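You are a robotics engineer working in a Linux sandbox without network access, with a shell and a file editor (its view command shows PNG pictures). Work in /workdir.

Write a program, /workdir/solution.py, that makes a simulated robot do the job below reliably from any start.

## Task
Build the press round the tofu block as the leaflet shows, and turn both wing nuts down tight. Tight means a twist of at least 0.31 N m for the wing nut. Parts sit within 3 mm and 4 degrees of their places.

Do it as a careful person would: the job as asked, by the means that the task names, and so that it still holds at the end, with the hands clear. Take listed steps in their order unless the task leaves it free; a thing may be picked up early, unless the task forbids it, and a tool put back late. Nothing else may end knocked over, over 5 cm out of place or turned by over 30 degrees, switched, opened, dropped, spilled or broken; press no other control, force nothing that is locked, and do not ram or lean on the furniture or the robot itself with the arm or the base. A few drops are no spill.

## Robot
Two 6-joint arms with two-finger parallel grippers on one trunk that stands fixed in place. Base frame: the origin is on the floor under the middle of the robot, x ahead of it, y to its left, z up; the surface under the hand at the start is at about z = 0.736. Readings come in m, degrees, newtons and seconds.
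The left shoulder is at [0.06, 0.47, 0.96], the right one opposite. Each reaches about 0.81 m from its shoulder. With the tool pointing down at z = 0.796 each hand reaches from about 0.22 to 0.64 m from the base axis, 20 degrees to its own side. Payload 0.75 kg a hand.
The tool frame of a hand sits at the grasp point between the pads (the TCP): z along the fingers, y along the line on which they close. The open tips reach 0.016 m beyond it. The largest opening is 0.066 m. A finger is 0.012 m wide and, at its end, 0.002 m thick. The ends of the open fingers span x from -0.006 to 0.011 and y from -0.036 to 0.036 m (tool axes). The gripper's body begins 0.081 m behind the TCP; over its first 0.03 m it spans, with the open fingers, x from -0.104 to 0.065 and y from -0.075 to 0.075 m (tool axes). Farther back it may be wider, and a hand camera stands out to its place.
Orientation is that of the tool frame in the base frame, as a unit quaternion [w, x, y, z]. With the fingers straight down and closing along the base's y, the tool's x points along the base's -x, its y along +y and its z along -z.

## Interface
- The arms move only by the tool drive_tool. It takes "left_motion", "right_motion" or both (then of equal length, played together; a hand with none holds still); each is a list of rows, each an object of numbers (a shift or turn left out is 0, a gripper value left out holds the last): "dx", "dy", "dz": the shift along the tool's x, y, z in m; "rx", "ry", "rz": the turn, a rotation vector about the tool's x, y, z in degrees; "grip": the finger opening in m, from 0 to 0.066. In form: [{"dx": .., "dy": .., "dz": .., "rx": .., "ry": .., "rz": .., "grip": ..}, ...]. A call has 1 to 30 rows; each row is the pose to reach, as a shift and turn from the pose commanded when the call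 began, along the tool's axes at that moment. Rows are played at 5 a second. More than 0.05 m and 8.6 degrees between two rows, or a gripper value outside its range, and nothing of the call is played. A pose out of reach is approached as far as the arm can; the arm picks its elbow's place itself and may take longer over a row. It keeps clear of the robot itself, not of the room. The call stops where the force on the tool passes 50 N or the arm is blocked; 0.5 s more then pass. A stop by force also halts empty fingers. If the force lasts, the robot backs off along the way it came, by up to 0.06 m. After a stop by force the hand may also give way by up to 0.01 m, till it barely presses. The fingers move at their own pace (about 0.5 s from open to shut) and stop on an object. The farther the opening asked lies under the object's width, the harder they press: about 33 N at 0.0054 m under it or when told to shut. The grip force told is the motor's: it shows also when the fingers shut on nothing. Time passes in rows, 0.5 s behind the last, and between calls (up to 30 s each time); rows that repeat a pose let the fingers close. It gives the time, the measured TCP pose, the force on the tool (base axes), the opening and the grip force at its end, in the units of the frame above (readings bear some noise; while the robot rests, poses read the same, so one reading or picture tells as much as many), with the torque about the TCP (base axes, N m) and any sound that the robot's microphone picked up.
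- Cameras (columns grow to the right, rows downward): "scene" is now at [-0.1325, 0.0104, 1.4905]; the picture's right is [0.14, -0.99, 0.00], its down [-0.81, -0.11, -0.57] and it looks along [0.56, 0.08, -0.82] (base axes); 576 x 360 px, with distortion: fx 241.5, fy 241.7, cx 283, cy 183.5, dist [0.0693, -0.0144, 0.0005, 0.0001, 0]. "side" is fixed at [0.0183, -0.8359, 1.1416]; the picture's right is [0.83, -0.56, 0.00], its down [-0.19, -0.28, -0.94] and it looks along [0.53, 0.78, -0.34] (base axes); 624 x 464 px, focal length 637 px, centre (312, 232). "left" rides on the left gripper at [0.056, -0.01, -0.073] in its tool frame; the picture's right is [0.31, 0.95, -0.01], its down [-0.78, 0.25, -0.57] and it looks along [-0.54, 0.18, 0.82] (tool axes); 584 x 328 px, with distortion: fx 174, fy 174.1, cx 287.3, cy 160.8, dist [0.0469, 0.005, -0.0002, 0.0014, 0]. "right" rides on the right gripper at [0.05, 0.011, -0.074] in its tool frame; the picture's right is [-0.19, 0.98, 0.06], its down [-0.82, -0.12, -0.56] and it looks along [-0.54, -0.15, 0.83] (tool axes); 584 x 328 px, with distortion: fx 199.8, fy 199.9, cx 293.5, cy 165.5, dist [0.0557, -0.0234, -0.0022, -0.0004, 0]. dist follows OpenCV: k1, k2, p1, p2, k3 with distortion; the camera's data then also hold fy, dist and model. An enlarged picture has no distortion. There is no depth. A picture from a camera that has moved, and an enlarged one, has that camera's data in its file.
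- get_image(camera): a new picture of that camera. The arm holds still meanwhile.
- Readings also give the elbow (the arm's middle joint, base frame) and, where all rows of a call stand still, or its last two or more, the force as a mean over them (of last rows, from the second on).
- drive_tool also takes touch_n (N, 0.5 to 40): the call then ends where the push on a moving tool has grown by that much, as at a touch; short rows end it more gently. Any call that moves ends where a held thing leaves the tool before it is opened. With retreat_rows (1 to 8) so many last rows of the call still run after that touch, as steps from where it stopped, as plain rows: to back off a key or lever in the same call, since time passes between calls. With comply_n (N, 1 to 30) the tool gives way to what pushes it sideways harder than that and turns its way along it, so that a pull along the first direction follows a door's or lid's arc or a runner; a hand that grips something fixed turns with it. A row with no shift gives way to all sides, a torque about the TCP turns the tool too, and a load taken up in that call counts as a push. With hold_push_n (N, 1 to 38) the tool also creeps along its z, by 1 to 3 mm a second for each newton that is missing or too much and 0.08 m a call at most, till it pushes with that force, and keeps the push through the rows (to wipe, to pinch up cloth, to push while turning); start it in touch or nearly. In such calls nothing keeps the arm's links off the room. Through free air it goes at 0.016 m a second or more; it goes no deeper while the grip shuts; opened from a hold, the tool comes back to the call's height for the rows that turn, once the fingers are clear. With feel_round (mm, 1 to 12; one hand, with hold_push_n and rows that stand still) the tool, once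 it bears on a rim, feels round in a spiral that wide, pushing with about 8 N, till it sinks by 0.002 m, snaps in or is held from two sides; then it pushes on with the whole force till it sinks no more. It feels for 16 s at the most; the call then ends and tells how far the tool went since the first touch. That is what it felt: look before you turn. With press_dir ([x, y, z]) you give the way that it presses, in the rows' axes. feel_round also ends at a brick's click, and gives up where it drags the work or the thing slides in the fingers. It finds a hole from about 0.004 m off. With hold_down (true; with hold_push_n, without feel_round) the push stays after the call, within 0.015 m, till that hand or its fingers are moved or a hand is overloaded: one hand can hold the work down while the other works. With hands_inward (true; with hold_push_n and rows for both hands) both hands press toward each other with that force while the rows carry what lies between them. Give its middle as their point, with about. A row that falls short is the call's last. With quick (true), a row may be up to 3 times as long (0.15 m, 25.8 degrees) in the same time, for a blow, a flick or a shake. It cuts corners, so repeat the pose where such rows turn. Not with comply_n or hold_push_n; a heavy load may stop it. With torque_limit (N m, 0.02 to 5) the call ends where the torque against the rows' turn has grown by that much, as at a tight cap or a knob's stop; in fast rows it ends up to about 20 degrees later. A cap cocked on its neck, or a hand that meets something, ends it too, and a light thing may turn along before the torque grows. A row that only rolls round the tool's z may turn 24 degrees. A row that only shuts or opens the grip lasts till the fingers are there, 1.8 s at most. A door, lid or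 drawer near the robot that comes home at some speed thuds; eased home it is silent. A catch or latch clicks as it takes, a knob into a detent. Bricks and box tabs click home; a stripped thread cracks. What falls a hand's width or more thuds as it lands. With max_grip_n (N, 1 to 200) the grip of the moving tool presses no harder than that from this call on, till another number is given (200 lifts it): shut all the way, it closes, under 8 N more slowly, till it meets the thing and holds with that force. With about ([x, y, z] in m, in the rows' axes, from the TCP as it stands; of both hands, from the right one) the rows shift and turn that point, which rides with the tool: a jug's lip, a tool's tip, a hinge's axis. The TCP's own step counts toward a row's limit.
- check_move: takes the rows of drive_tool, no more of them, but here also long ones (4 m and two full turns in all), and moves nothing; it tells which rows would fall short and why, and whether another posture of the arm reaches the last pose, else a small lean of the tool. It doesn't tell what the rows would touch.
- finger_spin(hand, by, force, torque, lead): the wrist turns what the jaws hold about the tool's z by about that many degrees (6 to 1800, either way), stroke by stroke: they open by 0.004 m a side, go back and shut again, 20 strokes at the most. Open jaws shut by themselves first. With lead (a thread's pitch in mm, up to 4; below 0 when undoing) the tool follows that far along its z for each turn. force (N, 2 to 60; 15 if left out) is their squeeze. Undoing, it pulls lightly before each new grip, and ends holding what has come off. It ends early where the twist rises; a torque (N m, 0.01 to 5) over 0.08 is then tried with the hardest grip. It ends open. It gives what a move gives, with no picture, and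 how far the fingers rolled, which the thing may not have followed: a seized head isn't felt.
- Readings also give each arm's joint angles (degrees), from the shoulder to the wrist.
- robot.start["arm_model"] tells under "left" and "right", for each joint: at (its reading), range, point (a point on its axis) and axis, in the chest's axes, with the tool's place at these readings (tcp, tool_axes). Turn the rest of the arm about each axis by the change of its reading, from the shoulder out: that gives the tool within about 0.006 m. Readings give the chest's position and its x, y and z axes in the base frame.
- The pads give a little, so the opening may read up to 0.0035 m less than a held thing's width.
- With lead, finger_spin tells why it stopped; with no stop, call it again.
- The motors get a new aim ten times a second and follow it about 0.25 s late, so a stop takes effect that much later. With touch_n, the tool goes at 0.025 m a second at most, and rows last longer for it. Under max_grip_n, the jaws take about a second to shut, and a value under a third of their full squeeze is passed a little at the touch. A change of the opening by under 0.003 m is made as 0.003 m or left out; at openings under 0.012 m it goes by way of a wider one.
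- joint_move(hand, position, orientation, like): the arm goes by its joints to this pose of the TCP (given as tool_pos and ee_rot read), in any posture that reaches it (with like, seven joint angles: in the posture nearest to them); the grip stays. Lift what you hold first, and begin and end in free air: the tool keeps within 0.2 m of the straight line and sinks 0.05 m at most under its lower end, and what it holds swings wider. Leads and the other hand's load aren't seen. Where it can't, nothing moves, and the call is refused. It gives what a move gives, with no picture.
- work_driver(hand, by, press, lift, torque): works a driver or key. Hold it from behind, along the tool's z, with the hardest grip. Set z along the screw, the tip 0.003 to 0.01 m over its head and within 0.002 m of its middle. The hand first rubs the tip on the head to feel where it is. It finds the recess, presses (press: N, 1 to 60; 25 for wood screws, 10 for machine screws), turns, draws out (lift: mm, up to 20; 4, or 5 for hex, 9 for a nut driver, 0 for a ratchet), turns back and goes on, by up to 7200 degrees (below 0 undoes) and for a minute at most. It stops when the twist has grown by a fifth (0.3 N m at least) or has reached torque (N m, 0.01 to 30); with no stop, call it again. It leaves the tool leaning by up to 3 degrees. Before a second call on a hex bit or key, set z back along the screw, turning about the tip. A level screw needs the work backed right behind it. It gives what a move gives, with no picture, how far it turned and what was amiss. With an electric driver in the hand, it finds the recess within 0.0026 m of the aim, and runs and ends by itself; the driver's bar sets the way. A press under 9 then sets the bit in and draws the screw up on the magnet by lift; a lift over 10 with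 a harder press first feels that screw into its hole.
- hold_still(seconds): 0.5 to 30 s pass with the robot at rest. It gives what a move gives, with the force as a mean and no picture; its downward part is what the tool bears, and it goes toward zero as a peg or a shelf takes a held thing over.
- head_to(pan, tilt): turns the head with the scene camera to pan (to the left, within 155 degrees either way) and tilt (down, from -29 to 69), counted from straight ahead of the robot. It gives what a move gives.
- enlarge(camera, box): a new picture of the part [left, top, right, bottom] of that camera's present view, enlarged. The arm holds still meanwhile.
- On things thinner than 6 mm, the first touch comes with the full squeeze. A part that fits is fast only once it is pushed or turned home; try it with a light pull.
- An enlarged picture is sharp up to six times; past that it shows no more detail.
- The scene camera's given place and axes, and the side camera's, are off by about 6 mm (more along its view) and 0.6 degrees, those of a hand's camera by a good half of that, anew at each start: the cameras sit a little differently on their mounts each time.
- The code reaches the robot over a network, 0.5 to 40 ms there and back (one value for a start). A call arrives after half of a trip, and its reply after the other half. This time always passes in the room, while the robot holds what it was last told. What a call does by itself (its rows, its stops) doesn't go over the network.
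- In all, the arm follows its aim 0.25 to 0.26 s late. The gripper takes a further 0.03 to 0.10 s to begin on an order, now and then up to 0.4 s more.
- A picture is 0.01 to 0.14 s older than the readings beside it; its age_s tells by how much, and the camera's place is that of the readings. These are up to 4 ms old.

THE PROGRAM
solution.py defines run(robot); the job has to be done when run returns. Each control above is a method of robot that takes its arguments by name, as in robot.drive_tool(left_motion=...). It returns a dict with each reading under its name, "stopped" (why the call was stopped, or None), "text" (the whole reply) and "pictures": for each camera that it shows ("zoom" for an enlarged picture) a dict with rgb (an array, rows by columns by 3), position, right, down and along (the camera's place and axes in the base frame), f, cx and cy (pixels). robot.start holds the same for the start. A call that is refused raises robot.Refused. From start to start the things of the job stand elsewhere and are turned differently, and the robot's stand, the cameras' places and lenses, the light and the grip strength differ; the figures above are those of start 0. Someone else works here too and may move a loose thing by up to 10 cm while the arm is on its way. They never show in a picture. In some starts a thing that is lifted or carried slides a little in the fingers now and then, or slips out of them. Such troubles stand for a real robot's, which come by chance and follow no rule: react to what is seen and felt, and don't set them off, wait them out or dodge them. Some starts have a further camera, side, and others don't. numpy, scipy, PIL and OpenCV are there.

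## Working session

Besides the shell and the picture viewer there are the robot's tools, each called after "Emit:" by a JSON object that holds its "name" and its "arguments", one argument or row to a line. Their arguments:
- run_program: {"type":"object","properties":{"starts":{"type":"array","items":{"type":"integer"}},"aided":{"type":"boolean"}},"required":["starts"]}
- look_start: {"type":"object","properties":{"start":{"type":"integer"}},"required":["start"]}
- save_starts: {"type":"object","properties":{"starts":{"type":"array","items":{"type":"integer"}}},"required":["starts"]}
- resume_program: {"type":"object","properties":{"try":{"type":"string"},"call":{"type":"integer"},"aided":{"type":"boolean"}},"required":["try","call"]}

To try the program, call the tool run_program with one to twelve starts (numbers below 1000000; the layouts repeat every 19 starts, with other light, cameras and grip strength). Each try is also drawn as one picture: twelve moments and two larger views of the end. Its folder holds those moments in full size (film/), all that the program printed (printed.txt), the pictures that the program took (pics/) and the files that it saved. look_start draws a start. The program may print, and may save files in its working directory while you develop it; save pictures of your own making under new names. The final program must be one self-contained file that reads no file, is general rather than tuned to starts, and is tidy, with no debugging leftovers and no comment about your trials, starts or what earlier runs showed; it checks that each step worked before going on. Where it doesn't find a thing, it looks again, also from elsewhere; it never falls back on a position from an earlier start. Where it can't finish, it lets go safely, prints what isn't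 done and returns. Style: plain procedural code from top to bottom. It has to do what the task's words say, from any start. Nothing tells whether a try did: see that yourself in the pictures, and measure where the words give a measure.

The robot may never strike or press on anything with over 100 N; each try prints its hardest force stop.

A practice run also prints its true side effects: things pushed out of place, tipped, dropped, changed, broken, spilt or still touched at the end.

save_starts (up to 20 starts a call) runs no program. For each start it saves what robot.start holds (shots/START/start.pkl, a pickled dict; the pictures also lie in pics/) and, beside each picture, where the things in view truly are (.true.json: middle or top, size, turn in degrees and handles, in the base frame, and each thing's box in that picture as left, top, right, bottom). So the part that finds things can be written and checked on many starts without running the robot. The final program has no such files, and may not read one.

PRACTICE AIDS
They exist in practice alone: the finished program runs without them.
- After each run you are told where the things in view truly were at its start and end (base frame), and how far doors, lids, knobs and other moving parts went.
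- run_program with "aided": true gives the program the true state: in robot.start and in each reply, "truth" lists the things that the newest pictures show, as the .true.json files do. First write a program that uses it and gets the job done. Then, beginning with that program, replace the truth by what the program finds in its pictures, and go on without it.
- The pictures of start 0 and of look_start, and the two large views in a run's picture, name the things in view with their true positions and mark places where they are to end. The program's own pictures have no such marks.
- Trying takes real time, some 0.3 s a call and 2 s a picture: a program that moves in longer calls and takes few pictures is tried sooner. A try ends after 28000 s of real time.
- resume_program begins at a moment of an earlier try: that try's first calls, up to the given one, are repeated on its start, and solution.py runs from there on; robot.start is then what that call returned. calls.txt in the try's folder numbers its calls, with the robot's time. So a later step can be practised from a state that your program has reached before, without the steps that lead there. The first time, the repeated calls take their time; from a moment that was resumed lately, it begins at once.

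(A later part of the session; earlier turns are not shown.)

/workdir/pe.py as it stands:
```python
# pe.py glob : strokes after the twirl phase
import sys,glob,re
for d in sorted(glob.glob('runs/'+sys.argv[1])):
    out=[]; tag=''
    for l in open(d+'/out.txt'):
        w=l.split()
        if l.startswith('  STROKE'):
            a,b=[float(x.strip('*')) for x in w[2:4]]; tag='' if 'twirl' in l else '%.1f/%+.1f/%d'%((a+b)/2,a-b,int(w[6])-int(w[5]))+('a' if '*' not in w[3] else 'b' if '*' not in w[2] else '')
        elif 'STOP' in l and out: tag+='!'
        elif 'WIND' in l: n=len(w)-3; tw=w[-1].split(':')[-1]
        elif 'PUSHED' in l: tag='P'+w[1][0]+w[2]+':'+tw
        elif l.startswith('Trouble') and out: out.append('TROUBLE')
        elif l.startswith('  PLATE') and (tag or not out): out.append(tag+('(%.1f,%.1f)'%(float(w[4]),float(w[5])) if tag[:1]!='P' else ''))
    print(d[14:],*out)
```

```bash
cd /workdir; ls runs | tail -12; python pe.py '034*' | cut -c1-420 | head -60
```

```text
033_start98
033_start99
034_start101
034_start102
034_start117
034_start118
034_start119
034_start122
034_start58
034_start95
034_start96
034_start97
101 (-0.7,-0.8) 1.6/+0.6/173a(-1.1,-0.2) 1.7/+0.7/240a(-0.8,-0.2) 1.5/+0.5/240a(-1.2,-0.1) 1.2/+0.1/240a(-1.6,-0.2) 1.0/-0.3/239a(-1.8,-0.5) 0.8/-0.8/240a(-1.8,-0.3) 0.6/-1.4/239a!(-1.7,-0.1) Pr41:0.32 0.3/-2.0/177!(-2.1,0.2) Pr11:0.57 Pl41:0.21 -0.4/-3.0/207b!(-1.5,-0.9) Pl23:0.07 -0.5/-3.6/231b!(-1.9,-1.2) Pl17:0.09 -0.5/-3.8/249b!(-1.2,0.1) Pl40:0.38 -0.3/-3.1/289b!(-1.1,-0.2) Pl14:0.02 -0.0/-3.6/301b!(-1.7,-1.1) 
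102 (-2.2,0.7) 1.5/+0.7/-1(-1.9,1.2) 1.2/+0.8/5(-1.2,1.6) 0.7/+0.6/5(-0.7,2.6) 0.2/+0.4/5(-0.4,3.1) -0.4/+0.1/5!(-0.2,3.7) Pr20:0.14 Pl18:0.05 -1.5/+0.5/0!(0.9,2.6) Pr40:0.44 Pl1:0.63 -1.7/+0.4/-39a!(0.1,3.7) Pr19:0.58 Pl0:0.68 Pr2:0.57
117 (-0.8,-1.3) 1.7/-0.4/-10(-0.8,-0.8) 1.5/-0.4/-3(-0.7,-1.0) 1.0/-0.4/-5(-1.0,-1.2) 0.6/-0.4/-4!(-0.9,-0.7) Pl-0:0.65 Pr-0:0.92 Pl-0:0.65 Pr-0:0.63
118 (0.3,-0.1) 1.6/-0.1/-187b(0.3,0.9) 1.5/-0.2/-248b(0.3,0.8) 1.4/-0.0/-249b(0.2,1.2) 1.1/+0.4/-250b(0.9,0.8) 0.9/+1.0/-250b(1.4,2.0) 0.6/+1.4/-251b(1.6,2.5) 0.2/+2.2/-251b!(1.6,2.5) Pl44:0.38 -0.5/+3.7/-240b!(1.7,2.4) Pl28:0.57 -0.2/+3.2/-209a!(1.9,1.9) Pr40:0.25 -0.7/+3.5/-248a!(2.0,1.8) Pr9:0.14 -0.8/+3.4/-258a!(2.2,1.9) Pr5:0.05 -0.9/+3.4/-256a!(2.2,2.0) Pr8:0.14 -0.9/+3.3/-261a!(1.9,2.1) Pr11:0.11 -0.9/+3.5/-26
119 (-0.8,-1.3) 1.7/+0.6/179(-1.4,-0.7) 1.4/+0.5/185(-1.2,-0.6) 1.1/+0.3/185a!(-0.7,-1.4) Pr-0:0.59 0.9/-0.1/185b!(-0.5,-1.4) Pl0:0.74 Pr-0:0.69 Pl0:0.68
122 (-0.1,-0.6) 1.7/+0.2/-1(-0.3,-0.5) 1.6/+0.1/6(0.3,-0.7) 1.1/+0.0/5!(-0.2,-0.9) Pl13:0.09 Pr13:0.12 0.5/+0.1/5!(0.1,-1.1) Pl7:0.57 Pr10:0.65 Pl1:0.78 Pr1:0.65
58 (-0.1,-1.0) 1.8/+1.0/183a(-0.3,-0.9) 1.7/+0.9/243a(-0.5,-0.7) 1.5/+0.5/241a(-0.3,-0.7) 1.2/+0.1/242a(-0.9,-1.2) 0.9/-0.4/242a(-1.5,-0.7) 0.7/-1.0/242a(-1.4,-0.5) 0.3/-1.6/241a(-1.4,-0.7) 0.1/-2.3/241a!(-1.4,-0.5) Pr6:0.65 -0.6/-3.5/303b(-1.0,-0.9) -0.3/-2.9/243b!(-0.8,-0.4) Pl11:0.12 -0.7/-3.6/271b!(-0.7,-0.3) Pl14:0.08 -0.5/-2.8/311b!(-0.6,-0.2) Pl13:0.06 -0.5/-2.5/327b!(-0.7,-0.4) Pl11:0.10 -1.0/-2.7/339b!(-0.9,
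95 (-0.7,-1.1) 1.6/+0.4/187a(-1.0,-1.0) 1.6/+0.5/251a(-1.1,-1.0) 1.5/+0.2/249a(-1.1,-1.2) 1.3/-0.0/249a(-1.0,-1.0) 1.0/-0.3/249a(-1.3,-1.2) 0.9/-0.7/248a(-1.4,-1.4) 0.6/-1.3/248a(-1.4,-1.5) 0.3/-1.9/248a!(-1.3,-0.6) Pr41:0.34 -0.2/-2.6/253a!(-1.5,-0.6) Pr31:0.60 0.0/-4.9/222b!(-1.6,-0.5) Pl23:0.05 -0.2/-3.6/245b!(-1.4,-0.6) Pl22:0.15 -0.3/-3.0/268b!(-1.2,-0.7) Pl41:0.39 -0.2/-2.6/310b!(-1.0,-0.4) Pl42:0.40 -0.4/-3.0/
96 (0.2,0.6) 1.8/+1.5/170a(0.0,0.8) 1.7/+1.2/169a(0.2,-0.1) 1.7/+1.3/235a(0.2,-0.1) 1.4/+0.7/234a(0.1,0.1) 1.1/+0.3/233a(-0.5,0.1) 0.8/-0.2/231a!(-0.3,0.1) Pr5:0.68 0.3/-1.3/176b(-1.3,0.3) 0.2/-1.4/117b(-1.4,0.1) -0.0/-1.2/116b(-1.3,0.0) -0.3/-0.9/117b(-1.4,0.1) -0.6/-0.4/117b!(-1.4,0.5) Pl4:0.87 Pr4:0.70 Pl-0:0.68
97 (-0.0,-1.1) 1.6/-0.7/-185b(0.1,-0.5) TROUBLE 1.6/-0.9/-247b(0.0,-0.1) 1.5/-0.6/-248b(0.1,0.1) 1.4/-0.3/-249b(0.1,0.1) 1.1/+0.1/-250b!(-0.0,-0.2) Pl27:0.13 0.6/+1.2/-164b!(-0.0,-0.1) Pl34:-0.03 0.5/+1.8/-128b!(-0.1,-0.5) Pl1:0.59 0.4/+1.9/-129a!(-0.3,-0.1) Pr35:0.08 0.5/+1.5/-166a!(-0.1,0.2) Pr20:0.12 0.2/+1.3/-187a!(-0.2,0.1) Pr12:0.14 0.1/+1.3/-201a!(-0.3,-0.0) Pr18:0.03 0.1/+1.3/-221a!(-0.6,0.0) Pr17:0.12 0.2/+1
```

```bash
cd /workdir && for s in 58 95 96 97 101 102 117 118 119 122; do echo "== $s"; grep -E "^   (start|PULL)" runs/034_start$s/printed.txt | awk '/start/{printf "%.1f ", $2} /PULL/{print}' ; grep -E "^   NUT" runs/034_start$s/printed.txt | head -4 | awk '{printf "%s %s | ", $3,$4} END {print ""}'; done; cat o.sh; cat devlog.py | head -80
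```

```text
== 58

== 95

== 96

== 97

== 101

== 102

== 117

== 118

== 119

== 122

# o.sh run_start [from-pattern-call] : condensed out.txt
sed -e 's/views [0-9. ]*hand \[[^]]*\]//' -e 's/  */ /g' -e 's/\[ /[/g' -e 's/\. / /g' -e 's/np.True_/slide/;s/np.False_/carry/;s/array//' runs/$1/out.txt | cut -c1-${W:-170}
import pickle, time
np.set_printoptions(suppress=True, linewidth=200, precision=1)
U6=np.r_[[MM]*3,[DEG]*3]
class Log:
    def __init__(s, robot):
        s.robot=robot; s.start=robot.start; s.Refused=robot.Refused; s.n=globals().get('CALL',0); s.last=None
        s.f=open('log.pkl','wb'); s.rec('start',{},robot.start)
    def rec(s,name,kw,r):
        r=dict(r); r['n']=s.n; r['pictures']={k:{a:b for a,b in v.items() if a!='rgb'} for k,v in r.get('pictures',{}).items()}
        pickle.dump((name,kw,r),s.f); s.f.flush()
    def __getattr__(s,name):
        if name.startswith('__'): raise AttributeError(name)
        def f(**kw):
            s.n+=1
            r=getattr(s.robot,name)(**kw); s.rec(name,kw,r)
            if 'time' in r: s.last=r
            if r.get('stopped'): print('  [%d] STOP'%s.n,name,r['stopped'])
            snd=[k+': '+str(v) for k,v in r.items() if 'sound' in k.lower() or 'heard' in k.lower() or 'out of reach' in k]
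            if snd: print('  [%d]'%s.n,snd)
            return r
        return f
import zlib, base64, builtins
_OUT=open('out.txt','w')
def print(*a): builtins.print(*a,file=_OUT,flush=True)
def say(*a): print(*a); builtins.print(*a)
_fit_hand=fit_hand; ROB=[None]; _make_view=make_view
def make_view(picture,grey,pose,*a):
    v=_make_view(picture,grey,pose,*a); v['rgb']=undistorted(picture,pose)[0].clip(0,255).astype(np.uint8); return v
def _overlay(view,bodies,others):
    im=cv2.resize(view['rgb'],None,fx=2,fy=2,interpolation=cv2.INTER_CUBIC)
    s=visible_samples(view,list(bodies),list(others)+view.get('hiding',[]),5)
    for p,c in zip(s['pixel'],s['crease']):
        q=((p+0.5)*2-0.5).round().astype(int)
        im[max(q[1],0):q[1]+2,max(q[0],0):q[0]+2]=(0,255,255) if c else (255,0,255)
    return im
def fit_hand(arm,own,other,bodies,freedoms,others=()):
    P=true_pose(arm,own[0]['joints']); r=_fit_hand(arm,own,other,bodies,freedoms,others)
    if freedoms:
        n=ROB[0].n; t=freedoms[-1]['members'][0]
        for i,v in enumerate(own+other): cv2.imwrite('look%03d_%d.jpg'%(n,i),_overlay(v,bodies,others)[...,::-1])
        print('  [%d] look'%n,t['kind'],'m %.2f/%d'%(t['match'],t['seen']),'views',*['%.2f'%v['match'] for v in own+other],'hand',(difference(P,r[0])/U6).round(1),'moved',(freedoms[-1]['basis']@freedoms[-1]['amount']/U6).round(1))
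    return r
KIND={'tofu block':'tofu','narrow side board':'narrow side','wide end board':'wide end','wide side board':'wide side','narrow end board':'narrow end','pressing plate':'plate','cross bar':'bar','press collar':'collar','wing nut':'nut'}
def truth(cell,out=None):
    if 'truth' not in cell['robot'].start: return
    T=cell['robot'].get_image(camera='scene')['truth']; b=[t for t in T if t['name']=='press base']
    if not b: return
    B=inverse(level_pose(np.r_[b[0]['centre'][:2],b[0]['foot_top_z'][0]],b[0]['yaw']*DEG)); r=[]
    for t in T:
        k=KIND.get(t['name']); p=carry_points(B,np.r_[t['centre'][:2],t['foot_top_z'][0]])
        if k and abs(p[0])<.135 and abs(p[1])<.075:
            d,pl=min((((p-np.array(pl[:3])*cell['size'])/MM,pl) for pl in STEPS[k][0]),key=lambda d:length(d[0])); a=wrap(t['yaw']-b[0]['yaw']-pl[3],180)*(k not in('nut','collar'))
            r.append(''.join(w[0] for w in k.split())+(' %.1f'%length(d) if length(d)<2.3 and abs(a)<3 else ' !(%.1f %.1f %.1f %.0f)'%(*d,a)))
    (out or print)('   TRUE yaw',b[0]['yaw'],*r)
def save(cell):
    truth(cell)
    c={k:v for k,v in cell.items() if k not in('robot','shapes','press view')}; sh=[p.pop('shape') for p in cell['parts']]
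    c['sizes']=[s['size'] for s in sh]
    open('cell%03d.pkl'%cell['robot'].n,'wb').write(pickle.dumps(c)); print('  checkpoint',cell['robot'].n)
    for p,s in zip(cell['parts'],sh): p['shape']=s
def reshape(cell):
    cell['shapes']=part_shapes(cell['size'])
    for p,s in zip(cell['parts'],cell['sizes']): p['shape']=finished(dish_shape(),s) if p['kind']=='dish' else cell['shapes'][p['kind']]
_new_cell=new_cell; CELL=[None]
def new_cell(robot):
    if 'STATE' in globals():
        cell,pics=pickle.loads(zlib.decompress(base64.b64decode(STATE))); cell['robot']=robot; reshape(cell); cell.setdefault('rebuilt',False)
        robot.start=dict(robot.start,pictures={k:dict(v,rgb=np.zeros(v['rgb'],np.uint8)) for k,v in pics.items()})
    else: cell=_new_cell(robot)
    CELL[0]=cell; return cell
def begin(robot):
    robot=ROB[0]=Log(robot); cell=new_cell(robot)
    if not cell['fixtures']: survey(cell,0); save(cell)
    return cell
_tg=tumbled_guesses
def tumbled_guesses(views,shape,middle,known):
    open('near%03d.pkl'%ROB[0].n,'wb').write(zlib.compress(pickle.dumps(([{k:(x.astype(np.float16) if k in('tones','paints') else x) for k,x in v.items()} for v in views],shape,middle,known)),1)); _tg.views=views
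    return _tg(views,shape,middle,known)
_fn=find_near
def find_near(cell,kind,spot):
```

```bash
cd /workdir && cat src/i_steps.py; grep -n "nut" src/b_shapes.py | head -20
```

```text
# ---------------------------------------------------------------- taking a part and setting it down

def grip_force(part):
    return 9 if part["kind"] == "tofu" else 200


def part_ends(part):
    return np.array([-X, X]) * 0.8 * part["shape"]["corners"][:, 0].max()


def load_ends(arm):
    return carry_points(arm["hold"], part_ends(arm["held"]))


def see_load(cell, arm, factor=1):
    """Sees how the load sits in the fingers now; factor widens the search. Tells whether it was seen."""
    part, tool = arm["held"], hand_pose(arm)
    if part["kind"] == "tofu":
        part["shape"] = finished(tofu_shape(np.clip(arm["opening"] / cell["size"], 40, 50)), cell["size"])
    part["pose"] = tool @ arm["hold"]
    spread = factor * np.r_[1.5 * MM, 0.5 * MM, 1.5 * MM, 1 * DEG, 2.5 * DEG, 0.7 * DEG]
    seen = arm["opening"] > 1.5 * MM and look(cell, arm, part, spread, tool[:3, :3], carry_points(tool, Z * 0.012))
    arm["hold"] = inverse(hand_pose(arm)) @ part["pose"]
    return seen


def look_at_lying(cell, arm, part):
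    """Sees where a part lies. Its turn doesn't show if it is round, and is then left as it was."""
    before, shape = dict(part), part["shape"]
    spread, axes = np.r_[3 * MM, 3 * MM, 0, 0, 0, 3 * DEG], part["pose"][:3, :3]
    if axes[2, 2] < 1 - 1e-9:
        spread = np.r_[1, 1, 1, 1 / shape["top"], 1 / shape["span"], 1 / shape["span"]] * 1.5 * MM
    if not look(cell, arm, part, spread, axes):
        raise Failed(f"the {part['kind']} is not where it was")
    if part["kind"] == "collar":
        part["pose"] = part["pose"] @ turn(Z * yaw_of(inverse(part["pose"]) @ before["pose"]))
    if length(centre_of(part) - centre_of(before)) > 0.01:
        raise Failed(f"the {part['kind']} has been moved")


def close_round(cell, arm, part, grip, force):
    """Comes down from above the part and shuts the fingers on it."""
    goal, tips = part["pose"] @ grip["pose"], FINGERTIP + np.array([-Y, Y]) * grip["opening"] / 2
    for tolerance in (2.8 * MM, 4 * MM):
        line_up(cell, arm, shift(Z * min(grip["depth"] + 8 * MM, HOVER - 3 * MM)) @ goal, tips, 1.5 * MM)
        step_to(cell, arm, shift(Z * 5 * MM) @ goal, tips)
        sink(cell, arm, goal, tips, 1.2 * MM)
        centre(cell, arm, goal, tips, 1.2 * MM, 0.5)
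        miss = difference(hand_pose(arm), goal)
        if length(miss[:3]) < tolerance:
            break
    else:
        raise Failed(f"the fingers did not get round the {part['kind']}")
    set_grip(cell, arm, 0, force)
    print('   pick miss', miss / U6, 'opening', arm["opening"] / MM, 'of', grip["width"] / MM)
    if arm["opening"] < 0.8 * grip["width"] - 4 * MM:
        raise Failed(f"the fingers missed the {part['kind']}")
    arm.update(held=part, hold=inverse(hand_pose(arm)) @ part["pose"], taken_from=part["pose"])


def take_hold(cell, arm, part, grip, force):
    park(cell, arm)
    arm["grip"], cell["last grips"] = grip["opening"], [(part, grip["pose"])]
    travel(cell, arm, joints_for(arm, shift(Z * HOVER) @ part["pose"] @ grip["pose"]))
    look_at_lying(cell, arm, part)
    if not len(pick_options(cell, arm, part, subset(grip, None))["cost"]):
        raise Failed(f"the {part['kind']} has shifted")
    close_round(cell, arm, part, grip, force)


def check_load(cell, arm, factor=1):
    """Looks at the load, and fails if it has slid so far that the fingers barely have it."""
    if not see_load(cell, arm, factor):
        raise Failed(f"the {arm['held']['kind']} is not seen in the fingers")
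    if carry_points(arm["taken_from"] @ inverse(arm["hold"]), FINGERTIP)[2] > arm["shallowest"]:
        raise Failed(f"the {arm['held']['kind']} has slid in the fingers")


def pick_up(cell, arm, part, grip):
    take_hold(cell, arm, part, grip, grip_force(part))
    arm["hold"] = inverse(grip["settled"]) @ grip["pose"] @ arm["hold"]
    arm["shallowest"] = carry_points(part["pose"] @ grip["pose"], FINGERTIP)[2] + 0.5 * grip["depth"] + 2 * MM
    rise(cell, arm)
    forget_error(arm, LOCAL, 3)
    check_load(cell, arm, 2)


def let_go(cell, arm, hover=HOVER):
    """Stops pressing, opens the fingers as far as there is room, and draws them off along their faces."""
    part, pose = arm["held"], hand_pose(arm)
    slack = np.minimum(arm["command"], arm["joints"] + leads(arm, arm["joints"]).mean(0))
    play(cell, [(arm, [np.where(np.arange(6) == 1, slack, arm["command"])])])
    if part:
        part.update(pose=pose @ arm["hold"], shape=cell["shapes"].get(part["kind"], part["shape"]))
    openings = np.clip(arm["opening"] + np.r_[9, 26, 16, 12, 7] * MM, 0.013, OPEN)
    set_grip(cell, arm, openings[room_costs(arm, np.array([pose] * 5), openings, obstacles(cell), 0.012).argmin()])
    arm["held"] = None
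    print('      opened', arm['opening'] / MM)
    move_straight(cell, arm, shift(hover * (Z - pose[2, 1] * pose[:3, 1])) @ pose, 5 * MM)
    forget_error(arm, LOCAL, 3)


def set_down(cell, arm, spot):
    travel(cell, arm, np.clip(joints_for(arm, shift(Z * HOVER) @ spot @ inverse(arm["hold"])), LOWEST, HIGHEST))
    see_load(cell, arm, 2)
    goal, ends = spot @ inverse(arm["hold"]), load_ends(arm)
    line_up(cell, arm, shift(Z * 8 * MM) @ goal, ends, 2 * MM)
    sink(cell, arm, goal, ends, 0)
    let_go(cell, arm)


def free_spot(cell, arm, near):
    """Where to leave the load near that pose, the tofu on its dish, and whether it comes to stand there."""
    part, tool, best = arm["held"], inverse(arm["hold"]), (np.inf, arm["taken_from"], False)
    rests, extras = rest_options(arm, part, tool[None], np.array([arm["opening"]]), 65)
    for (extra, rest), yaw in itertools.product(sorted(zip(extras[:, 0], rests), key=lambda pair: pair[0]), (0, np.pi)):
        if extra + 2 < best[0]:
            part["pose"] = level_pose(np.r_[near[:2, 3], 0], yaw_of(near) + yaw) @ rest
            on_dish = [dish["pose"] @ level_pose(Z * (DISH_FLOOR * MM - TABLE), yaw) @ rest
                       for dish in parts_of(cell, "dish") if part["kind"] == "tofu"]
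            spots = np.reshape(on_dish + list(free_motions(cell, [part]) @ part["pose"]), (-1, 4, 4))
            costs = extra + hand_costs(arm, spots @ tool, arm["opening"] + 0.01, obstacles(cell, part), 7 * MM)
            costs[1:] += 20 * len(on_dish)
            costs += np.linalg.norm((spots - near)[:, :2, ::3], axis=1) @ [0.3, 3] * (10 if near[2, 2] > 0.9 else 1)
            best = min([best] + [(cost, spot, extra < 10) for cost, spot in zip(costs, spots)], key=lambda one: one[0])
    print('   spot', best[0], best[2], (best[1][:3, 3] - Z * TABLE) / MM, Rotation.from_matrix(best[1][:3, :3]).as_euler('ZYX') / DEG)
    return best[1:]


def put_away(cell, arm, near):
    part = arm["held"]
    spot, stands = free_spot(cell, arm, near)
    set_down(cell, arm, spot)
    if stands:
        spot = level_pose(np.r_[spot[:2, 3], lowest(part["shape"], spot)], yaw_of(spot))
    part["pose"] = shift((centre_of(part) - centre_of(dict(part, pose=spot))) * [1, 1, 0]) @ spot


def stage(cell, plan):
    """Slides or carries a part to another spot on the table."""
    arm, part, grip, spot = plan["arm"], plan["part"], plan["grip"], plan["spot"]
    if plan["slide"]:
        take_hold(cell, arm, part, grip, min(grip_force(part), 20))
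        part.setdefault("home", part["pose"])
        offsets = [inverse(part["pose"]) @ other["pose"] for other in plan["group"]]
        follow(cell, [(arm, joints_for(arm, shift(Z * MM) @ plan["tools"]))], 6 * MM, False)
        let_go(cell, arm)
        set_poses(plan["group"], twist(difference(spot, part["pose"]) * [1, 1, 0, 0, 0, 1], spot[:3, 3]) @ spot @ offsets)
    else:
        pick_up(cell, arm, part, grip)
        put_away(cell, arm, spot)
    review(cell)


def press_on(cell, arm, part, tool):
    """Presses the shut fingertips on the part, in that pose of the tool."""
    park(cell, arm)
    arm["grip"], touch = 0.0, inverse(part["pose"]) @ tool
    cell["last grips"] = [(part, touch)]
    travel(cell, arm, joints_for(arm, shift(Z * 0.015) @ tool))
    look_at_lying(cell, arm, part)
    goal = part["pose"] @ touch
    line_up(cell, arm, shift(Z * 7 * MM) @ goal, [FINGERTIP], 1.5 * MM)
    sink(cell, arm, goal, [FINGERTIP], -2 * MM)
    step_to(cell, arm, hand_pose(arm), [FINGERTIP], False, 0.027 * length((goal[:3, 3] - arm["shoulder"])[:2]) ** 2)
    print('   pressing', difference(goal, hand_pose(arm)) / U6, cell['robot'].last[arm['side'] + '_contact_force'])


def drag(cell, plan):
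    arm, part = plan["arm"], plan["part"]
    press_on(cell, arm, part, plan["tool"])
    path = straight_path(arm, plan["drag"] @ hand_pose(arm))
    follow(cell, [(arm, path + np.eye(6)[1] * 1.2 * DEG)], 4 * MM, False)
    part["pose"] = plan["drag"] @ part["pose"]
    rise(cell, arm)
    review(cell)

7:PALE = ("tofu", "narrow side", "wide side", "plate", "nut")
149:    shapes = {kind: new_shape() for kind in ("base", "plate", "bar", "collar", "nut", "tofu guard", "bar guard")}
170:        add_outline(shapes["nut"], wing, WING, 0.3, WOOD)
171:        add_solid(shapes["nut"], [(along, y, z) for along, z in wing for y in (-WING / 2, WING / 2)], WOOD)
172:    for kind, paint, radius, hole, high in (("collar", GREEN, 10.8, 4.7, COLLAR), ("nut", WOOD, 8.25, 4.2, HUB)):
```

```bash
cd /workdir && for s in 58 95 96 97 101 102 117 118 119 122; do echo "== $s"; grep -E "^   (start|PULL|NUT)" runs/034_start$s/out.txt | awk '/start/{printf "%.1f ", $2; k=0} /PULL/{printf "%s",$0; k=1} /NUT/{if(k==1) print "  ->",$3,$4; k=0}' ; done; grep -n -A22 "^   start" runs/034_start102/out.txt | tail -48 | cut -c1-170
```

```text
== 58
9.7 9.7 9.0 8.5 7.9    PULL 7.2 7.0 seen 9.3 [6.6, 8.2, -5.4]  -> 8.32 right
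13.0 12.9 10.7 9.5 8.3    PULL 7.8 7.9 seen 7.9 [4.2, -5.9, -6.9]  -> 7.96 left
== 95
13.1 13.1 12.8 11.8 11.3    PULL 11.0 11.4 seen 9.2 [7.2, 8.3, -5.7]  -> 6.28 right
10.3 9.3 7.1 5.2 4.0    PULL 3.6 4.2 seen 5.3 [6.5, -11.6, -6.1]  -> 5.29 left
== 96
12.5 12.5 11.9 10.6 9.4    PULL 8.5 9.6 seen 11.5 [5.4, 4.3, -4.6]  -> 10.57 right
12.5 12.6 11.0 9.6 7.6    PULL 6.6 6.4 seen 7.3 [8.4, -7.7, -5.9]  -> 7.49 left
== 97
6.9 6.9 6.3 6.1 5.3    PULL 5.2 5.4 seen 6.8 [5.4, 6.4, -5.9]  -> 5.43 right
8.6 8.6 7.4 6.4 5.9    PULL 4.8 5.2 seen 5.4 [9.2, -6.5, -3.8]  -> 5.19 left
== 101
9.0 9.0 8.2 7.7 6.8    PULL 6.5 6.4 seen 7.6 [2.8, 5.3, -6.3]  -> 7.47 right
12.9 12.9 10.5 8.7 6.6    PULL 5.2 5.6 seen 7.2 [5.6, -9.9, -4.2]  -> 7.17 left
== 102
13.1 13.0 13.1 12.6 12.5    PULL 11.4 12.0 seen 11.6 [5.0, 5.8, -6.0]  -> 8.50 right
11.0 11.0 9.8 9.3 8.4    PULL 7.8 8.2 seen 7.9 [5.5, -10.8, -4.2]  -> 8.10 left
== 117
9.9 9.8 9.6 9.2 8.9    PULL 8.4 8.7 seen 9.3 [6.0, 8.1, -5.4]  -> 8.32 right
14.3 14.2 11.8 10.2 8.3    PULL 7.4 7.7 seen 8.2 [7.9, -9.0, -4.6]  -> 8.18 left
== 118
12.6 12.6 12.4 12.1 9.9    PULL 9.4 9.9 seen 11.0 [6.4, 5.9, -3.5]  -> 7.14 right
10.8 10.7 9.7 9.0 7.7    PULL 7.0 7.0 seen 6.5 [4.2, -7.1, -5.6]  -> 6.54 left
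== 119
10.2 10.0 9.6 9.1 8.3    PULL 7.9 7.8 seen 7.8 [6.5, 9.0, -7.3]  -> 7.33 right
10.1 10.1 9.4 8.5 7.6    PULL 7.0 7.2 seen 6.7 [6.8, -11.4, -4.8]  -> 6.77 left
== 122
7.1 7.1 6.9 6.5 6.2    PULL 6.1 6.2 seen 6.6 [6.0, 7.8, -6.9]  -> 5.82 right
7.5 6.9 6.3 5.3 4.4    PULL 4.1 4.7 seen 5.1 [6.4, -9.7, -5.5]  -> 5.23 left
712-      sink 0.2 [-0.   0.3  0.9  0.5  0.3  0.2]
713-      centre [-0.   0.3  0.9  0.5  0.3  0.2] 0.5
714-   pick miss [ 0.  -0.3 -0.9 -0.5 -0.3 -0.2] opening 3.0 of 3.833906965432439
715-  [979] look nut m 0.92/184 views 0.93 0.89 0.97 hand [-0.3 -0.4 -0.1 -0.1 -0.1  0. ] moved [0.9 0.5 0.1 1.1 1.3 0.6]
716-   spot 0.310624152188359 True [455.  50.   0.] [107.6   0.    0. ]
717-  [984] look nut m 0.92/175 views 0.92 0.91 0.96 hand [ 0.6 -0.2  0.1  0.1  0.  -0. ] moved [ 0.1 -0.2 -0.5 -0.3 -0.5  0.2]
718-      centre [-3.1 -0.3  0.6 -0.   0.2  0.1] 3.3
719-      centre [-0.5 -0.8 -2.5 -0.2 -0.5 -0.3] 0.9
720-      sink 3.2 [ 0.4 -0.7  4.7 -0.1 -0.8 -0.4]
721-      sink 1.0 [-0.2 -1.   2.4 -0.2 -0.7 -0.3]
722-      sink -1.2 [-1.9 -0.7  0.1 -0.3 -0.1  0. ]
723-      opened 29.0
--
748:   start 11.038886971344475
749-      sink 8.8 [-0.1 -0.5 11.   0.1  0.1 -0. ]
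750-      sink 6.6 [ 0.  -0.5 11.   0.2  0.1  0.1]
751:   start 10.950037376659449
752-      sink 8.3 [-1.3  0.2  9.8  0.4 -0.5 -0. ]
753-      sink 6.1 [-1.1  0.1  9.8  0.4 -0.5  0.1]
754:   start 9.773391719575919
755-      sink 7.2 [-0.6  1.7  9.3 -0.9  0.1  0.3]
756-      sink 5.0 [-0.6  1.6  9.3 -1.   0.1 -0. ]
757:   start 9.263392862154717
758-      sink 6.3 [0.4 1.4 8.6 0.3 0.1 0.1]
759-      sink 4.1 [ 0.4  1.3  8.4  0.3 -0.1  0.1]
760:   start 8.395955569566848
761-  [1051] look nut m 0.93/229 views 0.93 0.92 0.97 hand [ 0.1  0.2 -0.  -0.  -0.  -0. ] moved [-1.   0.7 -0.3 -0.  -0.1  0.2]
762-   PULL 7.8 8.2 seen 7.9 [5.5, -10.8, -4.2]
763-  [1056] look nut m 0.92/250 views 0.91 0.92 0.97 hand [ 0.  0.  0. -0.  0. -0.] moved [-0.3  0.3  0.2  0.   0.   0.3]
764-   NUT h 8.10 left base [349.5 -45.6] 88.9
765-   TRUE yaw -92.0 t 1.4 ns 1.3 ns 0.8 we 1.5 we 0.8 ws 0.9 ws 1.4 ne 0.9 ne 1.8 p !(2.0 -0.9 0.6 0) b 1.1 c 0.5 c 1.9 n !(-0.7 0.7 9.4 -0) n !(-0.3 -0.7 8.4 0)
766-  checkpoint 1058
767-  review dish 0.79 [-0.3  0.1 -0.1]
768-DISH 0.40307260652959087 at [-75.  13.   6.] tilt -0 lean -12 w3 o29 [0. 0. 0. 0. 0. 0.]
769-  [1066] look dish m 0.83/246 views 0.87 0.93 hand [-0.2  0.4  0.9  0.1 -0.   0. ] moved [-0.  -0.2  0.   0.   0.  -1.2]
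770-  [1066] look dish m 0.82/247 views 0.90 0.92 hand [ 0.1  0.1 -0.2 -0.   0.  -0. ] moved [ 1.8 -3.1  0.   0.   0.  -2.4]
771-  [1066] look dish m 0.81/254 views 0.92 0.91 hand [ 0.1 -0.  -0.2 -0.   0.  -0. ] moved [-0.4 28.5  0.   0.   0.  -2.4]
772-  [1066] look dish m 0.51/220 views 0.43 0.85 hand [ 0.1  0.   0.   0.  -0.  -0. ] moved [ 2.2 -0.9  0.   0.   0.  -2.5]
773-      centre [-0.7 -0.2  0.6  0.  -0.   0.1] 0.8
774-      sink -0.3 [-0.6 -0.1  0.3  0.1  0.  -0.2]
775-      centre [-0.6 -0.1  0.3  0.1  0.  -0.2] 0.6
776-   pick miss [ 0.6  0.1 -0.3 -0.1 -0.   0.2] opening 2.3 of 3.150000000000001
777-      opened 28.299999999999997
778-  review dish 0.91 [-0.8  1.6 -1.3]
779-   TRUE yaw -92.0 t 1.4 ns 1.3 ns 0.8 we 1.5 we 0.8 ws 0.9 ws 1.4 ne 0.9 ne 1.8 p !(2.0 -0.9 0.6 0) b 1.1 c 0.5 c 1.9 n !(-0.7 0.7 9.4 -0) n !(-0.3 -0.7 8.4 0)
780-  checkpoint 1080
781-  [1085] look nut m 0.93/206 views 0.90 0.90 0.98 hand [ 0.   0.4  0.3  0.1  0.  -0. ] moved [-0.1  0.4  1.1  0.   0.  -0. ]
782-   NUT h 9.63 right base [348.8 -45.8] 88.8
```

```bash
cd /workdir && for s in 58 95 96 97 101 102 117 118 119 122; do echo "== $s"; grep -E "TRUE" runs/034_start$s/out.txt | tail -3 | sed -n '1p;3p' | cut -c1-230; done; grep -n -B3 -A22 "^   start 13.1" runs/034_start102/out.txt | head -48 | cut -c1-170
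```

```text
== 58
   TRUE yaw -91.0 t 1.4 ns 1.8 ns 0.8 we 1.3 we 2.2 ws 1.8 ws 0.5 ne 0.8 ne 0.4 p 0.2 b 0.2 c 1.6 c 1.2 n !(0.1 -0.9 8.0 0) n !(-0.1 0.9 8.0 -0)
   TRUE yaw -90.0 t !(2.0 -1.0 -1.0 1) ns 1.1 ns 0.7 we 0.4 we 1.3 ws 1.3 ws 1.3 ne 1.3 ne 0.8 p !(2.0 1.0 -2.2 0) b !(2.0 1.0 -2.8 0) c 1.1 c !(0.9 1.0 -3.2 -0) n 1.0 n !(0.9 0.0 -3.0 0)
== 95
   TRUE yaw -92.0 t 1.0 ns 0.5 ns 0.9 we 0.5 we 0.7 ws 1.3 ws 0.8 ne 0.6 ne 0.4 p 1.4 b 1.7 c 1.1 c 1.1 n !(1.0 0.7 7.2 -0) n !(0.0 0.3 6.2 0)
   TRUE yaw -92.0 t !(1.1 -2.0 -0.8 0) ns 1.9 ns 0.9 we 1.2 we 0.5 ws 0.8 ws 0.8 ne 0.4 ne 1.1 p !(2.0 1.1 -1.0 0) b !(2.0 0.1 -2.0 0) c 1.2 c !(1.0 0.7 -2.5 0) n 2.1 n 1.4
== 96
   TRUE yaw -89.0 t 1.0 ns 0.6 ns 0.6 we 0.9 we 0.9 ws 0.6 ws 1.1 ne 0.6 ne 0.9 p 1.1 b 1.0 c 1.5 c 0.6 n !(0.5 -0.1 7.4 0) n !(0.5 0.0 8.4 -0)
   TRUE yaw -94.0 t 1.5 ns 0.6 ns 0.9 we 0.4 we 0.7 ws 0.8 ws 1.0 ne 1.1 ne 0.4 p 1.8 b !(1.0 0.1 -2.3 0) c !(1.1 1.3 -1.7 -0) c 1.8 n 2.0 n 1.6
== 97
   TRUE yaw -90.0 t 1.0 ns 0.7 ns 0.4 we 1.2 we 0.5 ws 1.3 ws 1.1 ne 0.6 ne 0.7 p 1.1 b 1.0 c 1.1 c 1.1 n !(-0.1 0.0 5.9 -0) n !(0.1 0.0 4.9 0)
   TRUE yaw -95.0 t 1.0 ns 0.3 ns 1.2 we 1.0 we 0.7 ws 1.1 ws 0.6 ne 0.7 ne 1.1 p 1.5 b 1.5 c 1.8 c 0.7 n 1.1 n 1.4
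== 101
   TRUE yaw -91.0 t 1.0 ns 1.5 ns 1.7 we 0.8 we 1.5 ws 1.4 ws 1.6 ne 0.8 ne 1.5 p 1.0 b 0.4 c 1.0 c 1.1 n !(-0.4 0.2 7.5 0) n !(0.4 0.8 8.5 -0)
   TRUE yaw -91.0 t 1.0 ns 1.5 ns 0.8 we 0.8 we 2.2 ws 1.6 ws 1.3 ne 0.8 ne 2.2 p 2.1 b 1.9 c 1.4 c 1.6 n 0.8 n !(0.4 -0.2 -2.5 -0)
== 102
   TRUE yaw -92.0 t 1.4 ns 1.3 ns 0.8 we 1.5 we 0.8 ws 0.9 ws 1.4 ne 0.9 ne 1.8 p !(2.0 -0.9 0.6 0) b 1.1 c 0.5 c 1.9 n !(-0.7 0.7 9.4 -0) n !(-0.3 -0.7 8.4 0)
   TRUE yaw -94.0 t 2.2 ns 1.5 ns 1.5 we 1.5 we 1.8 ws 1.9 ws 1.8 ne 1.7 ne 1.9 p !(1.1 -1.9 -1.4 0) b 2.1 c !(0.5 -0.4 -2.3 -0) c !(-0.4 -1.6 -2.3 -0) n 1.8 n !(0.4 0.6 -2.6 0)
== 117
   TRUE yaw -92.0 t 1.2 ns 0.8 ns 1.4 we 1.5 we 0.8 ws 0.3 ws 0.3 ne 1.6 ne 1.6 p 1.6 b !(-2.0 -1.1 -0.7 0) c 1.0 c 1.7 n !(-0.7 0.7 7.6 -0) n !(-0.3 -0.7 7.6 0)
   TRUE yaw -93.0 t 0.7 ns 1.1 ns 0.8 we 0.9 we 0.9 ws 0.9 ws 0.9 ne 0.9 ne 0.9 p 1.3 b 1.6 c 0.8 c 1.4 n 0.7 n 0.8
== 118
   TRUE yaw -91.0 t 1.2 ns 0.6 ns 0.8 we 0.9 we 1.3 ws 1.4 ws 0.9 ne 1.5 ne 1.0 p 1.1 b 1.6 c 0.9 c 0.9 n !(-0.4 -1.1 7.3 -0) n !(-0.6 0.1 6.3 0)
   TRUE yaw -94.0 t 0.4 ns 0.8 ns 0.8 we 1.1 we 1.0 ws 0.7 ws 0.7 ne 1.4 ne 2.1 p 1.8 b 2.2 c 1.5 c 2.2 n 0.6 n !(-0.8 -0.6 -2.7 0)
== 119
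   TRUE yaw -91.0 t 0.8 ns 1.0 ns 1.4 we 0.9 we 1.5 ws 0.8 ws 1.1 ne 1.3 ne 1.4 p 0.4 b 2.3 c 1.2 c 1.4 n !(0.0 0.8 7.8 -0) n !(-1.0 -0.8 7.8 0)
   TRUE yaw -90.0 t 1.3 ns 1.3 ns 1.6 we 1.0 we 1.3 ws 1.2 ws 1.3 ne 1.1 ne 1.1 p 1.1 b 1.0 c 0.9 c 1.3 n 1.3 n 0.8
== 122
   TRUE yaw -91.0 t 1.4 ns 0.5 ns 0.5 we 0.2 we 0.8 ws 0.4 ws 0.4 ne 0.8 ne 0.8 p 0.0 b 1.4 c 0.2 c 1.6 n !(0.0 0.2 6.0 0) n !(-0.0 -0.2 6.0 -0)
   TRUE yaw -92.0 t 1.4 ns 1.4 ns 1.0 we 0.3 we 1.2 ws 0.8 ws 0.8 ne 1.2 ne 0.3 p 0.0 b 1.4 c 0.6 c 0.4 n 0.6 n 0.4
```

```bash
cd /workdir && ls runs/034_start102 | grep -v -E "look|cell|near" ; cat runs/034_start102/printed.txt | cut -c1-300; cat th.py; for r in runs/03[2-4]_*; do echo -n "$(basename $r) "; grep -E "^   NUT" $r/out.txt | awk '{h[NR]=$3; s[NR]=substr($4,1,1)} END {printf "first %s%s %s%s | %s%s %s%s | last %s%s %s%s %s%s %s%s", s[1],h[1],s[2],h[2],s[3],h[3],s[4],h[4], s[NR-3],h[NR-3],s[NR-2],h[NR-2],s[NR-1],h[NR-1],s[NR],h[NR]}'; grep -E "^   (start|PULL)" $r/out.txt | awk '/start/{n++; if(n==3) printf "  s3 %.1f", $2} /PULL/{n=0; printf " seen %s", $5} END{print ""}'; done
```

```text
calls.txt
film
film.png
log.pkl
out.txt
pics
printed.txt
solution.py
   TRUE yaw -94.0 t 2.2 ns 1.5 ns 1.5 we 1.5 we 1.8 ws 1.9 ws 1.8 ne 1.7 ne 1.9 p !(1.1 -1.9 -1.4 0) b 2.1 c !(0.5 -0.4 -2.3 -0) c !(-0.4 -1.6 -2.3 -0) n 1.8 n !(0.4 0.6 -2.6 0)
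built 15 real 3428 Trouble: the collar does not go into its place. Not done: the plate is 3 mm off its place.
# th.py glob : thread phase of each nut from truth
import sys,re,numpy as np,pickle,glob
from dev import loadlog
for run in sorted(glob.glob('runs/'+sys.argv[1])):
    L={r['n']:r for n,k,r in loadlog(run)}; size=pickle.load(open(glob.glob(run+'/cell*')[0],'rb'))['size']
    D={'left':[],'right':[]}; first={}; pend=None
    def tr(n,side):
        T=sum((L[i].get('truth') or [] for i in(n,n-1,n-2)),[]); b=[t for t in T if t['name']=='press base'][0]
        t=[t for t in T if t['name']=='wing nut' and (t['centre'][1]>b['centre'][1])==(side=='left') and t['centre'][2]>b['centre'][2]]
        if t: return ((t[0]['foot_top_z'][0]+t[0]['foot_top_z'][1]+t[0]['centre'][2])/3-9.9*size-(b['foot_top_z'][0]+b['foot_top_z'][1]+b['centre'][2])/3-59*size)*1e3,t[0]['yaw']-b['yaw']
    for l in open(run+'/out.txt'):
        m=re.match(r'\s+\[(\d+)\] look',l)
        if m: n=int(m[1])
        if l.startswith('   start') and pend is None: pend=n
        m=re.match(r'\s+NUT h (\S+) (\w+)',l)
        if m:
            if pend: first[m[2]]=tr(pend,m[2]); pend=None
            t=tr(n,m[2])
            if t: D[m[2]].append((*t,float(m[1])))
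    out=[]
    for s,d in D.items():
        if len(d)<5: continue
        h,y,own=np.array(d).T; free=h>1.2
        ph=np.angle(np.exp(2j*np.pi*(h/1.25-y/360))[free].mean())/2/np.pi; R=abs(np.exp(2j*np.pi*(h/1.25-y/360))[free].mean())
        exact=1.25*(y/360+ph+np.round(h/1.25-y/360-ph)); t0=(first[s][1]-y[0]-150)%360+150
        out.append('%s phase %.2f R %.2f h1 %.2f turn %.0f h0 %.2f bias %.2f+-%.2f'%(s[0],ph%.5*1.25,R,exact[0],t0,exact[0]+t0/360*1.25,(own-exact)[free][2:].mean(),(own-exact)[free][2:].std()))
    print(run[14:].rjust(3),'%.3f'%(size*1e3),' | '.join(out))
032_start1 first r7.83 l7.87 | r8.47 l7.90 | last l-1.12 r-2.31 r-2.39 l-1.04  s3 8.8 seen 9.8  s3 9.1 seen 7.6
032_start58 first r8.16 l7.85 | r8.63 l7.74 | last l0.55 r-0.03 r-0.16 l0.69  s3 8.2 seen 9.2  s3 6.9 seen 7.4
032_start59 first r5.16 l5.22 | r5.86 l5.04 | last l0.26 l0.22 r0.82 l0.22  s3 5.5 seen 6.3  s3 6.9 seen 5.0
032_start6 first r6.89 l7.59 | r8.25 l8.22 | last l1.07 l0.74 r-0.05 l0.66  s3 7.4 seen 8.7  s3 10.5 seen 7.6
032_start60 first r7.85 l8.92 | r8.98 l9.13 | last l0.12 l-0.09 r0.81 l-0.06  s3 9.1 seen 8.6  s3 12.6 seen 9.1
032_start61 first r6.89 l6.41 | r7.01 l6.60 | last l0.56 r0.56 r0.50 l0.28  s3 7.8 seen 10.0  s3 6.0 seen 6.4
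032_start76 first r5.63 l5.97 | r6.00 l6.54 | last l1.06 l0.69 r0.92 l0.61  s3 5.5 seen 6.6  s3 7.0 seen 5.8
032_start77 first r7.85 l7.75 | r8.70 l7.60 | last l-0.05 l0.04 r0.74 l-0.01  s3 8.6 seen 11.2  s3 8.7 seen 8.7  s3 6.9 seen 7.8
032_start78 first r4.91 l5.85 | r6.21 l5.91 | last l0.17 l-0.21 r0.48 l-0.19  s3 5.4 seen 6.9  s3 9.6 seen 5.6
032_start81 first r6.52 l6.92 | r7.57 l7.07 | last l0.46 r0.38 r0.35 l0.92  s3 6.7 seen 7.4  s3 9.2 seen 6.9
032_start83 first r7.79 l7.85 | r8.54 l7.82 | last l0.82 r0.14 r0.23 l0.63  s3 8.5 seen 8.3  s3 8.2 seen 7.5
032_start84 first r5.34 l6.19 | r6.17 l6.63 | last l-0.04 l0.29 r0.12 l0.21  s3 6.1 seen 6.7  s3 10.5 seen 6.3
033_start100 first r6.77 l6.74 | r7.30 l6.58 | last l0.19 r-0.08 r0.06 l0.34  s3 7.2 seen 7.2  s3 7.0 seen 6.9
033_start102 first r7.90 l8.17 | r8.60 l7.83 | last l0.24 r-0.09 r0.15 l0.53  s3 8.5 seen 7.9  s3 7.8 seen 8.0
033_start103 first r5.67 l5.41 | r6.26 l5.73 | last r0.60 l0.20 l0.19 r0.49  s3 5.8 seen 8.5  s3 6.3 seen 5.4
033_start58 first r8.40 l7.78 | r8.19 l7.69 | last r0.17 l-0.37 l-0.24 r-0.02  s3 8.2 seen 11.3  s3 13.8 seen 19.1  s3 4.5 seen 8.5  s3 8.3 seen 7.8
033_start77 first r7.95 l8.10 | r8.49 l8.12 | last l-0.21 r-0.56 r-0.10 l-0.16  s3 8.5 seen 11.2  s3 8.8 seen 8.8  s3 10.8 seen 7.9
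033_start83 first r7.28 l8.19 | r8.66 l7.94 | last l-0.14 r0.60 r1.05 l0.07  s3 8.3 seen 8.4  s3 9.9 seen 7.8
033_start98 first r7.91 l8.56 | r9.08 l8.26 | last r0.40 l-0.75 l-0.68 r0.41  s3 8.9 seen 10.7  s3 8.7 seen 9.2  s3 7.2 seen 7.9
033_start99 first r6.52 l6.54 | r6.82 l6.44 | last l0.65 r-0.62 r-0.79 l1.07  s3 7.6 seen 7.0  s3 7.1 seen 6.3
034_start101 first r7.47 l7.17 | r8.40 l7.72 | last r-2.38 l0.60 l0.60 r-2.45  s3 8.2 seen 7.6  s3 10.5 seen 7.2
034_start102 first r8.50 l8.10 | r9.63 l8.08 | last l-1.84 r-0.96 r-1.08 l-1.79  s3 13.1 seen 11.6  s3 9.8 seen 7.9
034_start117 first r8.32 l8.18 | r9.41 l8.47 | last l0.48 r0.30 r0.22 l0.26  s3 9.6 seen 9.3  s3 11.8 seen 8.2
034_start118 first r7.14 l6.54 | r7.89 l6.92 | last l-1.27 r-0.14 r0.48 l-1.27  s3 12.4 seen 11.0  s3 9.7 seen 6.5
034_start119 first r7.33 l6.77 | r7.93 l6.74 | last r0.65 l0.71 l0.79 r0.53  s3 9.6 seen 7.8  s3 9.4 seen 6.7
034_start122 first r5.82 l5.23 | r6.52 l5.37 | last l0.36 r0.05 r-0.11 l0.27  s3 6.9 seen 6.6  s3 6.3 seen 5.1
034_start58 first r8.32 l7.96 | r8.72 l7.69 | last r-2.46 l-0.05 l0.19 r-0.61  s3 9.0 seen 9.3  s3 10.7 seen 7.9
034_start95 first r6.28 l5.29 | r6.89 l5.52 | last r-2.42 l0.87 l0.53 r-2.28  s3 12.8 seen 9.2  s3 7.1 seen 5.3
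034_start96 first r10.57 l7.49 | r9.51 l7.92 | last r-1.30 l-1.44 l-1.42 r-1.15  s3 11.9 seen 11.5  s3 11.0 seen 7.3
034_start97 first r5.43 l5.19 | r5.49 l5.23 | last l-0.60 r0.89 r1.17 l-0.45  s3 6.3 seen 6.8  s3 7.4 seen 5.4
```

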